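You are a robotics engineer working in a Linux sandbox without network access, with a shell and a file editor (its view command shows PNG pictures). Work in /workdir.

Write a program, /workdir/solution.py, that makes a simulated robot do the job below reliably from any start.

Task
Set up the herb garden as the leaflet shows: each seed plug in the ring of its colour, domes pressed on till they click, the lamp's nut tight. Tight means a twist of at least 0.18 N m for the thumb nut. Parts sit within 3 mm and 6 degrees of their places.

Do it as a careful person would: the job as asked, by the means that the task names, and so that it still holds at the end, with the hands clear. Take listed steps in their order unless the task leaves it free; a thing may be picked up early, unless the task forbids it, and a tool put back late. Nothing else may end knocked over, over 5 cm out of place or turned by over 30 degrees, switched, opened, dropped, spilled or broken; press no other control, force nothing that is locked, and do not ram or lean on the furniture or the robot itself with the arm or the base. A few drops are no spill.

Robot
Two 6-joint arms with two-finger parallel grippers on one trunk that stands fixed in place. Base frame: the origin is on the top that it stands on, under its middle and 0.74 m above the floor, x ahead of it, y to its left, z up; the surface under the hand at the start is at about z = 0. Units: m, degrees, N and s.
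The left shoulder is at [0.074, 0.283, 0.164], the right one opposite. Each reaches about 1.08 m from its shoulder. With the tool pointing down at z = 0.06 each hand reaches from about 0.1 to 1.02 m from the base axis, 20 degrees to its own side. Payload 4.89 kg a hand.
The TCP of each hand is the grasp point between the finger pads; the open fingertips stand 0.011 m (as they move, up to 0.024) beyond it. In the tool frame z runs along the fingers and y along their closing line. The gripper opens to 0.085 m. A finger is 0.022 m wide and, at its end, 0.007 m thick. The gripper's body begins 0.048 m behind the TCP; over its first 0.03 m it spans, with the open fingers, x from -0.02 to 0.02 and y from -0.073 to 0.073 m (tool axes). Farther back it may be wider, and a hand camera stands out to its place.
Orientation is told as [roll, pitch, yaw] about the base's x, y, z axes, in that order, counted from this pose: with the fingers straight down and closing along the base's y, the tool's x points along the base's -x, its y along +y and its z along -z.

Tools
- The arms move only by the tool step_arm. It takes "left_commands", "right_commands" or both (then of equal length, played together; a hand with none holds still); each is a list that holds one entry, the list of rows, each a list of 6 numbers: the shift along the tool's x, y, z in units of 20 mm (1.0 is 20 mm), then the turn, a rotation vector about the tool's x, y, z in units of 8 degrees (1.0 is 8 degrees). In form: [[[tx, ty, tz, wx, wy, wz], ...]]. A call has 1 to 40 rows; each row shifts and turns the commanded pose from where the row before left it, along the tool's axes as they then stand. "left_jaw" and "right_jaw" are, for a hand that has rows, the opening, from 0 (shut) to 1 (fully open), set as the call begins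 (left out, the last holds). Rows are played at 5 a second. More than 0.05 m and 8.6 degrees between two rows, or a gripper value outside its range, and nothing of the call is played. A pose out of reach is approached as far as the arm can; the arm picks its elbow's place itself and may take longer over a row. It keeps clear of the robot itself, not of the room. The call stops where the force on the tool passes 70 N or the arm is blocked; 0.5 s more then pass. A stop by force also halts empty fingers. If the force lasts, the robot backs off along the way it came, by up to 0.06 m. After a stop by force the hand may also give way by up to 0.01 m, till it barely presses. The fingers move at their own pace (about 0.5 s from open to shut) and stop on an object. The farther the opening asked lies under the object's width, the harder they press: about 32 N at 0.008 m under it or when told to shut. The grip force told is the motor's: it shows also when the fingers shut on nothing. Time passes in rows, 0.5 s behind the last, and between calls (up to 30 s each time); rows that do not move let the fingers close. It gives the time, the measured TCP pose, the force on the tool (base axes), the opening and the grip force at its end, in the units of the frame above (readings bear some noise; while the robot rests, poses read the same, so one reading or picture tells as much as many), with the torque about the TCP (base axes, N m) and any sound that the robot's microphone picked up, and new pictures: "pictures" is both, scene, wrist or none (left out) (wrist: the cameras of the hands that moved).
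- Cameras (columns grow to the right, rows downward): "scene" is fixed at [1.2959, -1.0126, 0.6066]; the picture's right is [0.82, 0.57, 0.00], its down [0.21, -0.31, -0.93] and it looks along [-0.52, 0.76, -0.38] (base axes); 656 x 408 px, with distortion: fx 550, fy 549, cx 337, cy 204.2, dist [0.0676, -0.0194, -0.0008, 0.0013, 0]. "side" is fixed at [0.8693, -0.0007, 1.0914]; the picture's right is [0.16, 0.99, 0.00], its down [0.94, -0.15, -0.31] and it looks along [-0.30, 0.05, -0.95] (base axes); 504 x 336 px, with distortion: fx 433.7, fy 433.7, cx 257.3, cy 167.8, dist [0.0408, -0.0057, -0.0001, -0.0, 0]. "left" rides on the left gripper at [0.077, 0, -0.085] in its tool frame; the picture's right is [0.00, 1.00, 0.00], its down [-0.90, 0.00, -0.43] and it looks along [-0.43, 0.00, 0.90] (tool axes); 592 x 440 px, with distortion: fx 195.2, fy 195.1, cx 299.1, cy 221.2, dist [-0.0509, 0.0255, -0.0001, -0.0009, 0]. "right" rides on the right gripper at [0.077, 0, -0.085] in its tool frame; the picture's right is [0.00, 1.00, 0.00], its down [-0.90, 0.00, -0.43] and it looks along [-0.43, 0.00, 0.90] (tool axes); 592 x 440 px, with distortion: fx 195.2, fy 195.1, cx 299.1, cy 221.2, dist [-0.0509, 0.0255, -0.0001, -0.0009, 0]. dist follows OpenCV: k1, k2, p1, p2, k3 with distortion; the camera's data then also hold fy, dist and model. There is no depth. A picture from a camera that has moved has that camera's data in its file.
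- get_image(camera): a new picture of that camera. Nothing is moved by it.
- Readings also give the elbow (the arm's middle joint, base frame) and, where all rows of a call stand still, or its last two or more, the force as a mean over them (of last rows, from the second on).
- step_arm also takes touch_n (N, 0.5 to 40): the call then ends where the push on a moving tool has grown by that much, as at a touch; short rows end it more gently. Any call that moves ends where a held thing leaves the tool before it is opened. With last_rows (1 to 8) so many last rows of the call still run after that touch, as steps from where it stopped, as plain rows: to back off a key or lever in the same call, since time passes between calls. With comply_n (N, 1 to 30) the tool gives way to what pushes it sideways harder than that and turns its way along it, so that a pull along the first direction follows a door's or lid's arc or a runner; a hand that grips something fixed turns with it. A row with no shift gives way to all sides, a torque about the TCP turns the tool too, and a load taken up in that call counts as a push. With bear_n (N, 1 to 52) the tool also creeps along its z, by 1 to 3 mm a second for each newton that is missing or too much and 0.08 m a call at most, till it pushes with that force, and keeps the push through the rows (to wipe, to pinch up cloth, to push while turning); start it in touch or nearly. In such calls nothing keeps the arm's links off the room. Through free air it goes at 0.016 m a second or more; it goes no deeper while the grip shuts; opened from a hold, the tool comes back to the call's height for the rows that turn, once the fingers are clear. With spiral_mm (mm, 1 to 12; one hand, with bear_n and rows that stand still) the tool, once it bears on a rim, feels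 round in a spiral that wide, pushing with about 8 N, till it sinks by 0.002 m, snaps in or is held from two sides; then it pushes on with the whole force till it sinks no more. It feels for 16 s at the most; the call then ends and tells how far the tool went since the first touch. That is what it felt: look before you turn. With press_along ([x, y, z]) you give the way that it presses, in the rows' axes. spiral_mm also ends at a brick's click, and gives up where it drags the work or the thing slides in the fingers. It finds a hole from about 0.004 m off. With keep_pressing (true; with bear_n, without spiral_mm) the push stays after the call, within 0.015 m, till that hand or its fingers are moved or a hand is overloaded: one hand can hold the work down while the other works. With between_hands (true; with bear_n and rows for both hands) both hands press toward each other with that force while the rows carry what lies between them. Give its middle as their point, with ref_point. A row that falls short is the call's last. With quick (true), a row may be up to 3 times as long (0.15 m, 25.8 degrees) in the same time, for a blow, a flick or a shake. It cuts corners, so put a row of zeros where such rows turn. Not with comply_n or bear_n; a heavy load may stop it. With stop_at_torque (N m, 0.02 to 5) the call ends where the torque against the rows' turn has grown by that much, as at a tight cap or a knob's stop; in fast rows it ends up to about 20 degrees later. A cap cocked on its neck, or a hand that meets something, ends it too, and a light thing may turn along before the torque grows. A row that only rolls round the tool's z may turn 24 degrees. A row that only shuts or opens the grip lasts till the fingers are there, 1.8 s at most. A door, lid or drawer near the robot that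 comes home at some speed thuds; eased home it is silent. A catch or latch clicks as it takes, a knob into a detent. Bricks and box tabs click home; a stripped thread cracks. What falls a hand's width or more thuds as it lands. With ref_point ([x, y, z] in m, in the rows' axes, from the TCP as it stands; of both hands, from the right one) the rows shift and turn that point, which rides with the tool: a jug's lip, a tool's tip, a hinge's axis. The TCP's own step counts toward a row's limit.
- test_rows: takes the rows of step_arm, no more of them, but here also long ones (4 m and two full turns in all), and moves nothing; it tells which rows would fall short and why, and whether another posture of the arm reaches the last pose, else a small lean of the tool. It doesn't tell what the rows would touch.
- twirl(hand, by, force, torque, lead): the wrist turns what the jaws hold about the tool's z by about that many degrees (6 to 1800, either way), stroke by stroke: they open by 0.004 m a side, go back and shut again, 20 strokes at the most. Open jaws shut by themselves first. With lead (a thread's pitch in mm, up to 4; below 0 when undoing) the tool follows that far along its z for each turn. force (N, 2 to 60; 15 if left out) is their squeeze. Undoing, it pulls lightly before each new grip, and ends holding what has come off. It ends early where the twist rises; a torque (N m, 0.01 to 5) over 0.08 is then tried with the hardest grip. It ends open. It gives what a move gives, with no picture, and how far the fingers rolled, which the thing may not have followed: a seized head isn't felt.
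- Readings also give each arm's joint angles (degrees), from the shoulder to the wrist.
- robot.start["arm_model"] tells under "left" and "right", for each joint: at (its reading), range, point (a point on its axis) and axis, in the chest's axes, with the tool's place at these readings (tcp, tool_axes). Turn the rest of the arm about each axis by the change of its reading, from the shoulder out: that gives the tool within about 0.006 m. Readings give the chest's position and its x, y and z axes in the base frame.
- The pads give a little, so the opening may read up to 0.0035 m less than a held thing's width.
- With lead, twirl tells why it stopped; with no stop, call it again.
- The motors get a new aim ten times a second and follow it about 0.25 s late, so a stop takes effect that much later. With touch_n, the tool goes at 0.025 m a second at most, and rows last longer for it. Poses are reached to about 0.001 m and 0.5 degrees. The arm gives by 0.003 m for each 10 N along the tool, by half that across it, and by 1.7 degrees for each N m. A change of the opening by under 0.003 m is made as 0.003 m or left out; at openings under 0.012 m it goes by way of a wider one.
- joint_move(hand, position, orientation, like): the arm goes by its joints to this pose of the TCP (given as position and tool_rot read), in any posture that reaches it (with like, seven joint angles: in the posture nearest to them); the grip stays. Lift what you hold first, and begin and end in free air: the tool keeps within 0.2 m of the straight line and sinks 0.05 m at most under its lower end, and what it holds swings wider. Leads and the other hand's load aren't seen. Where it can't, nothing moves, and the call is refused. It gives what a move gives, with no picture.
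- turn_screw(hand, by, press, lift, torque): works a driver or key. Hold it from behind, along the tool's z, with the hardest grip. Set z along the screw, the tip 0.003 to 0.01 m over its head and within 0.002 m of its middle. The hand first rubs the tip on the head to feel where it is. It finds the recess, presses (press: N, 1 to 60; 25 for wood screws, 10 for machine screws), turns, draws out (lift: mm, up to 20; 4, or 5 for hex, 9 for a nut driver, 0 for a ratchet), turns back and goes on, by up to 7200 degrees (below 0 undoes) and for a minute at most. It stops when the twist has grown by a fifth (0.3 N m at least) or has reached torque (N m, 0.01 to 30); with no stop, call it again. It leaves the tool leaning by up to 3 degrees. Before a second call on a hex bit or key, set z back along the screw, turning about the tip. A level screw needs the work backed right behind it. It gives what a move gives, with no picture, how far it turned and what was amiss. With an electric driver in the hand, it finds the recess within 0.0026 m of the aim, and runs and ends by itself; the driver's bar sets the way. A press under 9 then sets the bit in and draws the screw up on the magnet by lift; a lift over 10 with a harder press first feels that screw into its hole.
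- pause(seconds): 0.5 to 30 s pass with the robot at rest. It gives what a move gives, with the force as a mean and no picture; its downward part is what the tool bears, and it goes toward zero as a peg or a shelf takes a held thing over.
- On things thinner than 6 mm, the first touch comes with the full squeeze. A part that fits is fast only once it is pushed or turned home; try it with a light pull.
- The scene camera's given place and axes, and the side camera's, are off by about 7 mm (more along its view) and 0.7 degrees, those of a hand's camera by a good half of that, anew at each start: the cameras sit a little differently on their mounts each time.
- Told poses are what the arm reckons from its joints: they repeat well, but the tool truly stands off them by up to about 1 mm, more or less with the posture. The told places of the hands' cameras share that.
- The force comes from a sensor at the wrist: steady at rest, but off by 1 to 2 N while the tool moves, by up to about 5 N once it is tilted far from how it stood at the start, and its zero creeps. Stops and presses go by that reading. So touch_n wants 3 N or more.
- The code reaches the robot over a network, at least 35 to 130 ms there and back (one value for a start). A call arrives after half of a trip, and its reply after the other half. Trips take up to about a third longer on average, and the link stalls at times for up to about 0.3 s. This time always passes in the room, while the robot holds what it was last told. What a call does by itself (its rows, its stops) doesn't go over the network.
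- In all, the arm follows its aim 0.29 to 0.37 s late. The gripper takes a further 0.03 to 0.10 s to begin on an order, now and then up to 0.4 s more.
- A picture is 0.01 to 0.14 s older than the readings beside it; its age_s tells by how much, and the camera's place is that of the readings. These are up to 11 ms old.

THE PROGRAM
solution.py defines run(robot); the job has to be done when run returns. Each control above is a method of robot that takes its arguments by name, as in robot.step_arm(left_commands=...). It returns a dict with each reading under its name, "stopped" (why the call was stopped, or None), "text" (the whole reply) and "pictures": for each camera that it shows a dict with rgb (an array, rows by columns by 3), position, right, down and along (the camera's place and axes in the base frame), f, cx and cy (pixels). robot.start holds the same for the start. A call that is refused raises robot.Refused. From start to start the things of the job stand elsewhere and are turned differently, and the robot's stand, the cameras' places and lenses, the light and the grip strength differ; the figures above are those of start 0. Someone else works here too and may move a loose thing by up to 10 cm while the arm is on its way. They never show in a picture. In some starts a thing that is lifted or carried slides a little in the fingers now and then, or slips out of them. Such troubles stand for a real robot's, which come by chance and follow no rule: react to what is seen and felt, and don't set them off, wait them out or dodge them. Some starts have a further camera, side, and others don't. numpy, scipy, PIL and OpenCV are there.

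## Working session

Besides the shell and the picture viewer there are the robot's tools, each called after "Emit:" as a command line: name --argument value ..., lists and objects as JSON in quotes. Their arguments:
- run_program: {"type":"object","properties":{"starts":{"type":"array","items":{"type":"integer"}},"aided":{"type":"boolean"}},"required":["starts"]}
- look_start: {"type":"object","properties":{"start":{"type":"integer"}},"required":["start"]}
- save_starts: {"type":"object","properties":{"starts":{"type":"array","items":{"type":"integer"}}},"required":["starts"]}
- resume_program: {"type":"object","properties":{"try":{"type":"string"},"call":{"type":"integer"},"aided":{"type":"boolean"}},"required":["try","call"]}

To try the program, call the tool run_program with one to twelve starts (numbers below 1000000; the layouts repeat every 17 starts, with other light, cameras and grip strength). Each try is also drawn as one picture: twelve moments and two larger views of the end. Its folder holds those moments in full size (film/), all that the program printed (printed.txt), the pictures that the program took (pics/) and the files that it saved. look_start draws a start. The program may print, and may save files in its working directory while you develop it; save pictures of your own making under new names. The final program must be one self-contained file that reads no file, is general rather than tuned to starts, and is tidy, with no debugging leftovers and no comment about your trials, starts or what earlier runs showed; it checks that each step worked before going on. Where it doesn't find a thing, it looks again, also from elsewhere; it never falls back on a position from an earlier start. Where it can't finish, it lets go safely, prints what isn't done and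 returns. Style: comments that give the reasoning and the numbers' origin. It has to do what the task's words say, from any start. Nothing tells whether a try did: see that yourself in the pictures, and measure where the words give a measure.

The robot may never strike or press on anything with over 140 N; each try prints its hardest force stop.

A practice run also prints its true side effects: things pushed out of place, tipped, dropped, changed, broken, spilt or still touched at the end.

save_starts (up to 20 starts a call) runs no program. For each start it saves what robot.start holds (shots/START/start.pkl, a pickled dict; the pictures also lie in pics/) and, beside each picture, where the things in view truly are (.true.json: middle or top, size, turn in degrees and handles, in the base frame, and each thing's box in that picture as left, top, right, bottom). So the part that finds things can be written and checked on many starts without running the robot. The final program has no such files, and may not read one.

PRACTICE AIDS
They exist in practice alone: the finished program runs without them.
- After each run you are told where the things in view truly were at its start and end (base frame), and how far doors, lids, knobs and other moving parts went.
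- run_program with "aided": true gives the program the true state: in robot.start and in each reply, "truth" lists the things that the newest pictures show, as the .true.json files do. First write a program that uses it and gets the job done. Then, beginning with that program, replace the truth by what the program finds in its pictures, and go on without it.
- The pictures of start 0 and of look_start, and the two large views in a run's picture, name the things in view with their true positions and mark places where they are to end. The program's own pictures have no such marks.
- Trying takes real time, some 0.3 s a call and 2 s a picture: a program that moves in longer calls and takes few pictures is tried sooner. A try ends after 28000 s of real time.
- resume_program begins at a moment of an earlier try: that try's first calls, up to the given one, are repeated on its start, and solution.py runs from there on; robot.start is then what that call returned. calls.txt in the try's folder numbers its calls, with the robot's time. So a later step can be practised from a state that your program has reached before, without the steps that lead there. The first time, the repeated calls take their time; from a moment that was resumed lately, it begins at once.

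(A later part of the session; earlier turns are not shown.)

```bash
cd /workdir && cat runs/008_start0/printed.txt | cut -c1-260 | tail -22; grep -E "g (3|2|1)[0-9]\.[0-9]" runs/003_start0/printed.txt | cut -c1-420 | sed -n 1,75p
```

```text
      truth thumb nut [0.509, -0.022, 0.252] 5.0 1 [0.244, 0.26]
  t=376.3 left p [0.5093, -0.0223, 0.2722] rot [0.2, 0.3, -83.3] F [0.0, -0.2, 4.5] M [0.07, 0.05, 0.02] w 0.0288 g 32.2 
      truth lamp post [0.509, -0.021, 0.139] 7.0 1 [0.025, 0.252]
      truth thumb nut [0.509, -0.022, 0.252] 5.0 1 [0.244, 0.26]
  t=405.6 left p [0.5098, -0.0219, 0.2713] rot [-0.6, -0.4, -82.8] F [0.5, 0.0, -0.9] M [0.0, 0.07, 0.02] w 0.0439 g 0.0 
['fingers rolled: 360.0', 'strokes: 4']
      truth herb tank [0.515, -0.074, 0.038] 7.0 0 [0.0, 0.075]
      truth lamp post [0.509, -0.021, 0.139] 7.0 1 [0.025, 0.252]
      truth grow lamp [0.513, -0.053, 0.226] 7.0 4 [0.209, 0.243]
      truth thumb nut [0.509, -0.022, 0.251] 7.0 1 [0.243, 0.259]
  t=471.0 left p [0.51, -0.0183, 0.2696] rot [-0.4, -0.7, 177.3] F [0.1, 0.4, 0.0] M [-0.08, 0.02, 0.03] w 0.0439 g 0.1 
['fingers rolled: 1000.0', 'strokes: 7']
      truth herb tank [0.515, -0.074, 0.038] 7.0 0 [0.0, 0.075]
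      truth lamp post [0.509, -0.021, 0.139] 7.0 1 [0.025, 0.252]
      truth grow lamp [0.513, -0.053, 0.226] 7.0 4 [0.209, 0.244]
      truth thumb nut [0.509, -0.022, 0.248] 92.0 1 [0.24, 0.256]
  t=539.7 left p [0.5091, -0.0201, 0.2687] rot [-0.4, 1.1, -56.3] F [0.7, 0.2, -0.4] M [-0.04, 0.09, 0.02] w 0.0432 g 0.1 the twist at the wrist rose to the torque asked for
['fingers rolled: 817.0', 'strokes: 7', 'stopped: the twist at the wrist rose to the torque asked for']
      truth herb tank [0.515, -0.074, 0.038] 7.0 0 [0.0, 0.075]
      truth lamp post [0.509, -0.021, 0.139] 7.0 1 [0.025, 0.252]
      truth grow lamp [0.513, -0.053, 0.228] 6.0 1 [0.213, 0.242]
      truth thumb nut [0.509, -0.022, 0.246] -12.0 1 [0.238, 0.254]
  t=28.4 right p [0.4329, -0.3156, 0.0362] rot [0.0, 0.0, 0.0] F [-0.4, -1.3, 4.4] M [0.59, 0.11, 0.11] w 0.054 g 30.9 stop None
  t=31.0 right p [0.4329, -0.3152, 0.1352] rot [0.0, 0.0, 0.0] F [-0.3, -0.2, -1.4] M [0.05, -0.01, -0.01] w 0.054 g 31.7 stop None
  t=37.3 right p [0.5153, -0.0797, 0.14] rot [0.2, 0.1, -83.2] F [-0.1, -0.3, -1.5] M [0.06, 0.01, -0.01] w 0.054 g 32.3 stop None
  t=39.1 right p [0.5151, -0.08, 0.112] rot [-0.2, -0.2, -83.2] F [0.3, 0.2, -0.8] M [-0.03, 0.07, 0.03] w 0.054 g 31.2 stop None
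  t=41.8 right p [0.5152, -0.0797, 0.0992] rot [0.0, -0.1, -83.3] F [1.0, 0.0, 1.5] M [0.02, 0.17, -0.03] w 0.054 g 31.7 stop stopped in row 10 (right hand): the force on the tool changed by as much as was asked; the commanded pose now lies on the row's line, as far along as the tool got
  t=55.0 right p [0.5361, -0.4048, 0.0662] rot [-0.4, 0.1, 89.6] F [-0.4, -0.1, 0.3] M [0.03, -0.04, 0.03] w 0.0 g 26.1 stop None
  t=57.0 right p [0.5367, -0.4049, 0.1761] rot [-0.4, 0.1, 89.6] F [0.3, 0.5, -0.5] M [-0.05, 0.07, 0.0] w 0.0 g 26.0 stop None
  t=60.3 right p [0.4343, -0.0894, 0.1754] rot [0.1, 0.3, 7.3] F [-0.2, -0.2, -0.1] M [0.02, 0.0, 0.01] w 0.0 g 26.0 stop None
  t=62.4 right p [0.4348, -0.0894, 0.1253] rot [0.1, 0.3, 6.8] F [-0.2, 0.1, 0.1] M [-0.02, -0.01, 0.04] w 0.0 g 25.7 stop None
  t=66.3 right p [0.4363, -0.0891, 0.0946] rot [0.0, -0.1, 6.4] F [-0.4, 0.2, -0.4] M [-0.03, -0.04, 0.02] w 0.0 g 26.0 stop None
  t=81.0 right p [0.5369, -0.3146, 0.0666] rot [-0.4, 0.2, 89.6] F [-0.5, 0.3, 3.0] M [-0.04, -0.01, 0.03] w 0.052 g 31.7 stop None
  t=83.0 right p [0.537, -0.3149, 0.1761] rot [-0.3, 0.1, 89.6] F [0.0, -0.1, -0.5] M [0.01, 0.01, 0.0] w 0.052 g 31.6 stop None
  t=86.3 right p [0.5138, -0.0803, 0.1748] rot [-0.2, 0.2, 6.9] F [0.2, -0.7, -0.2] M [0.09, 0.05, 0.0] w 0.052 g 31.7 stop None
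  t=88.2 right p [0.5153, -0.0796, 0.1243] rot [0.0, -0.2, 6.9] F [0.5, 0.1, -0.1] M [-0.01, 0.1, 0.0] w 0.052 g 31.9 stop None
  t=90.9 right p [0.5157, -0.0794, 0.1097] rot [-0.2, -0.2, 6.9] F [0.0, 0.4, 0.3] M [-0.06, 0.0, 0.03] w 0.052 g 31.9 stop stopped in row 11 (right hand): the force on the tool changed by as much as was asked; the commanded pose now lies on the row's line, as far along as the tool got
  t=101.8 right p [0.5362, -0.225, 0.0658] rot [0.1, 0.0, 89.8] F [-0.1, -0.2, 0.2] M [0.02, -0.01, 0.02] w 0.052 g 31.4 stop None
  t=103.7 right p [0.5356, -0.2251, 0.1762] rot [0.1, 0.0, 89.8] F [0.5, 0.0, -0.3] M [0.02, 0.1, -0.01] w 0.052 g 31.6 stop None
  t=107.1 right p [0.5943, -0.0704, 0.1747] rot [-0.1, -0.1, 7.0] F [0.0, -0.3, 0.1] M [0.05, 0.0, 0.01] w 0.052 g 31.5 stop None
  t=108.9 right p [0.5942, -0.0695, 0.1253] rot [-0.2, -0.1, 6.5] F [0.4, -0.7, 0.0] M [0.11, 0.05, 0.0] w 0.052 g 32.2 stop None
  t=111.8 right p [0.5947, -0.071, 0.11] rot [0.2, 0.0, 7.0] F [0.5, 0.5, 0.6] M [-0.04, 0.04, 0.01] w 0.052 g 32.2 stop stopped in row 11 (right hand): the force on the tool changed by as much as was asked; the commanded pose now lies on the row's line, as far along as the tool got
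  t=125.1 left p [0.6363, 0.3359, 0.0868] rot [0.3, -0.1, -89.9] F [0.5, 0.0, 0.6] M [0.01, 0.06, 0.02] w 0.0353 g 18.5 stop None
  t=127.1 left p [0.6364, 0.3355, 0.2068] rot [0.3, -0.1, -89.9] F [0.3, 0.2, -0.6] M [-0.02, 0.05, -0.01] w 0.0353 g 18.4 stop None
  t=130.8 left p [0.4343, -0.0883, 0.2043] rot [0.0, 0.2, 6.6] F [1.0, 0.1, -0.5] M [0.0, 0.14, 0.01] w 0.0353 g 18.5 stop None
  t=132.9 left p [0.435, -0.0891, 0.1507] rot [0.0, 0.1, 6.5] F [-0.1, 0.3, -0.3] M [-0.05, -0.02, 0.01] w 0.0353 g 18.1 stop None
  t=137.8 left p [0.4354, -0.0892, 0.112] rot [0.1, -0.1, 6.9] F [0.4, 1.1, 2.4] M [-0.14, 0.13, 0.0] w 0.0353 g 18.4 stop None
  t=148.8 left p [0.6338, 0.2008, 0.0879] rot [-0.1, 0.4, -90.0] F [0.0, -0.1, 2.9] M [0.01, 0.07, 0.03] w 0.0353 g 18.9 stop None
  t=150.8 left p [0.6335, 0.2012, 0.2075] rot [-0.1, 0.4, -90.0] F [0.6, 0.3, -0.7] M [-0.06, 0.07, -0.01] w 0.0353 g 18.2 stop None
  t=154.5 left p [0.5162, -0.0801, 0.2055] rot [-0.2, 0.4, 6.9] F [1.1, 0.6, -0.4] M [-0.09, 0.15, 0.0] w 0.0353 g 18.2 stop None
  t=156.5 left p [0.515, -0.0797, 0.1502] rot [0.0, -0.1, 6.9] F [0.5, 0.1, 0.0] M [-0.02, 0.07, 0.04] w 0.0353 g 18.2 stop None
  t=159.8 left p [0.5153, -0.08, 0.1307] rot [0.0, -0.1, 6.9] F [0.4, -0.3, 0.9] M [0.05, -0.01, 0.03] w 0.0353 g 18.5 stop stopped in row 13 (left hand): the force on the tool changed by as much as was asked; the commanded pose now lies on the row's line, as far along as the tool got
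  t=170.8 left p [0.635, 0.2684, 0.0871] rot [-0.1, 0.1, -90.0] F [0.6, 0.2, -0.2] M [-0.04, 0.08, 0.02] w 0.0353 g 18.7 stop None
  t=172.7 left p [0.6345, 0.2679, 0.2073] rot [-0.2, 0.1, -90.0] F [0.3, 0.2, -0.6] M [-0.04, 0.03, 0.01] w 0.0353 g 18.9 stop None
  t=176.4 left p [0.5957, -0.0703, 0.2049] rot [-0.3, -0.2, 7.0] F [0.9, 0.6, -0.7] M [-0.08, 0.12, 0.02] w 0.0353 g 18.9 stop None
  t=178.5 left p [0.5949, -0.0702, 0.1504] rot [0.1, 0.1, 6.7] F [0.8, 0.2, -0.4] M [-0.04, 0.1, 0.01] w 0.0353 g 18.2 stop None
  t=181.9 left p [0.5943, -0.0701, 0.1298] rot [0.1, 0.1, 6.7] F [0.9, -0.1, 0.3] M [0.0, 0.11, 0.02] w 0.0353 g 18.9 stop stopped in row 14 (left hand): the force on the tool changed by as much as was asked; the commanded pose now lies on the row's line, as far along as the tool got
  t=195.7 right p [0.6123, -0.4047, 0.0354] rot [0.1, 0.1, 89.9] F [0.1, 0.0, 0.2] M [0.01, 0.03, 0.02] w 0.0484 g 31.8 stop None
  t=198.0 right p [0.6119, -0.4045, 0.1752] rot [0.1, 0.1, 89.9] F [-0.3, -0.3, -0.3] M [0.06, -0.03, -0.01] w 0.0484 g 31.6 stop None
  t=201.3 right p [0.4349, -0.09, 0.1743] rot [0.1, -0.2, 6.9] F [0.3, -0.3, -0.6] M [0.06, 0.05, 0.01] w 0.0472 g 28.1 stop None
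  t=203.0 right p [0.4358, -0.0896, 0.1453] rot [-0.2, 0.2, 6.9] F [-0.4, -0.1, 0.5] M [0.04, -0.06, 0.01] w 0.0472 g 28.9 stop None
  t=206.8 right p [0.4359, -0.0893, 0.1185] rot [0.0, -0.1, 6.4] F [0.0, 0.2, 0.8] M [-0.01, 0.0, 0.02] w 0.0472 g 28.8 stop stopped in row 16 (right hand): the force on the tool changed by as much as was asked; the commanded pose now lies on the row's line, as far along as the tool got
  t=208.3 right p [0.436, -0.0892, 0.1185] rot [0.1, -0.1, 6.4] F [1.3, 1.3, 7.5] M [-0.04, 0.11, 0.03] w 0.0472 g 28.6 stop None
  t=209.8 right p [0.436, -0.0892, 0.1185] rot [0.1, -0.2, 6.4] F [-2.8, -1.6, 15.7] M [0.36, 0.12, 0.03] w 0.0472 g 28.5 stop None
  t=211.4 right p [0.4363, -0.0891, 0.1183] rot [0.0, -0.4, 6.4] F [-1.8, -0.8, 21.1] M [-0.19, 0.24, -0.12] w 0.0472 g 28.8 stop None
  t=212.9 right p [0.4364, -0.0891, 0.1182] rot [0.0, -0.5, 6.3] F [-3.9, -1.7, 26.0] M [0.02, -0.04, -0.08] w 0.0472 g 28.3 stop None
  t=224.8 right p [0.6128, -0.3151, 0.0356] rot [0.0, 0.0, 89.8] F [0.0, -0.2, 0.1] M [0.02, 0.0, 0.01] w 0.0484 g 31.7 stop None
  t=227.1 right p [0.6129, -0.3148, 0.1754] rot [0.0, -0.1, 89.8] F [-0.3, 0.3, -0.6] M [-0.01, -0.02, 0.01] w 0.0484 g 31.7 stop None
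  t=230.5 right p [0.5141, -0.0797, 0.1734] rot [-0.4, 0.1, 6.9] F [-0.1, -0.5, -0.7] M [0.08, -0.02, 0.01] w 0.0484 g 31.9 stop None
  t=231.9 right p [0.5152, -0.0803, 0.1457] rot [-0.1, -0.3, 7.0] F [0.1, 0.5, 0.2] M [-0.08, 0.02, 0.01] w 0.0484 g 31.7 stop None
  t=234.5 right p [0.5151, -0.0797, 0.13] rot [0.3, -0.1, 7.0] F [0.4, -0.7, 1.1] M [0.1, 0.06, 0.02] w 0.0484 g 31.2 stop stopped in row 10 (right hand): the force on the tool changed by as much as was asked; the commanded pose now lies on the row's line, as far along as the tool got
  t=236.1 right p [0.5154, -0.0796, 0.1298] rot [0.2, -0.1, 6.9] F [0.0, -0.4, 7.4] M [-0.02, 0.12, 0.02] w 0.0484 g 31.7 stop None
  t=237.6 right p [0.5155, -0.0797, 0.1297] rot [0.3, -0.2, 7.0] F [-0.6, -0.3, 14.0] M [0.0, 0.11, 0.01] w 0.0484 g 31.7 stop None
  t=239.2 right p [0.5156, -0.0796, 0.1296] rot [0.3, -0.3, 7.0] F [-1.7, -1.1, 18.7] M [0.0, 0.21, 0.02] w 0.0484 g 32.0 stop None
  t=240.7 right p [0.5154, -0.0795, 0.1284] rot [0.3, -0.3, 7.0] F [-4.7, -1.3, 26.4] M [-0.1, 0.18, 0.02] w 0.0484 g 31.8 stop None
  t=251.9 right p [0.6131, -0.2258, 0.0351] rot [0.0, 0.2, 90.2] F [0.0, -0.1, 0.1] M [-0.01, 0.01, 0.01] w 0.0484 g 31.9 stop None
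  t=254.3 right p [0.6121, -0.226, 0.1746] rot [0.0, 0.2, 90.2] F [0.0, 0.2, -0.5] M [-0.01, 0.03, -0.02] w 0.0484 g 31.9 stop None
  t=257.6 right p [0.5953, -0.0712, 0.1752] rot [0.1, -0.3, 6.6] F [0.1, 0.3, 0.0] M [-0.04, 0.0, 0.0] w 0.0484 g 31.7 stop None
  t=259.3 right p [0.5947, -0.0699, 0.1451] rot [-0.1, 0.1, 6.7] F [-0.4, 0.3, 0.1] M [-0.03, -0.05, 0.01] w 0.0484 g 31.7 stop None
  t=261.9 right p [0.5942, -0.0702, 0.1298] rot [-0.1, 0.2, 6.7] F [-0.2, 0.2, 1.0] M [-0.01, -0.03, 0.03] w 0.0484 g 31.5 stop stopped in row 10 (right hand): the force on the tool changed by as much as was asked; the commanded pose now lies on the row's line, as far along as the tool got
  t=263.4 right p [0.5945, -0.07, 0.1297] rot [-0.1, 0.1, 6.7] F [-0.7, -0.1, 7.1] M [-0.03, 0.04, 0.04] w 0.0484 g 31.3 stop None
  t=265.0 right p [0.595, -0.0703, 0.1293] rot [-0.1, 0.1, 6.7] F [-2.1, -1.2, 13.3] M [-0.06, 0.13, 0.04] w 0.0484 g 31.6 stop None
  t=266.5 right p [0.5953, -0.0703, 0.1292] rot [-0.1, 0.0, 6.7] F [-4.3, -1.8, 20.1] M [-0.08, 0.17, 0.04] w 0.0484 g 31.7 stop None
  t=268.1 right p [0.595, -0.0706, 0.1283] rot [-0.1, -0.1, 6.7] F [-6.7, -3.2, 27.1] M [-0.05, 0.15, 0.02] w 0.0484 g 31.6 stop None
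```

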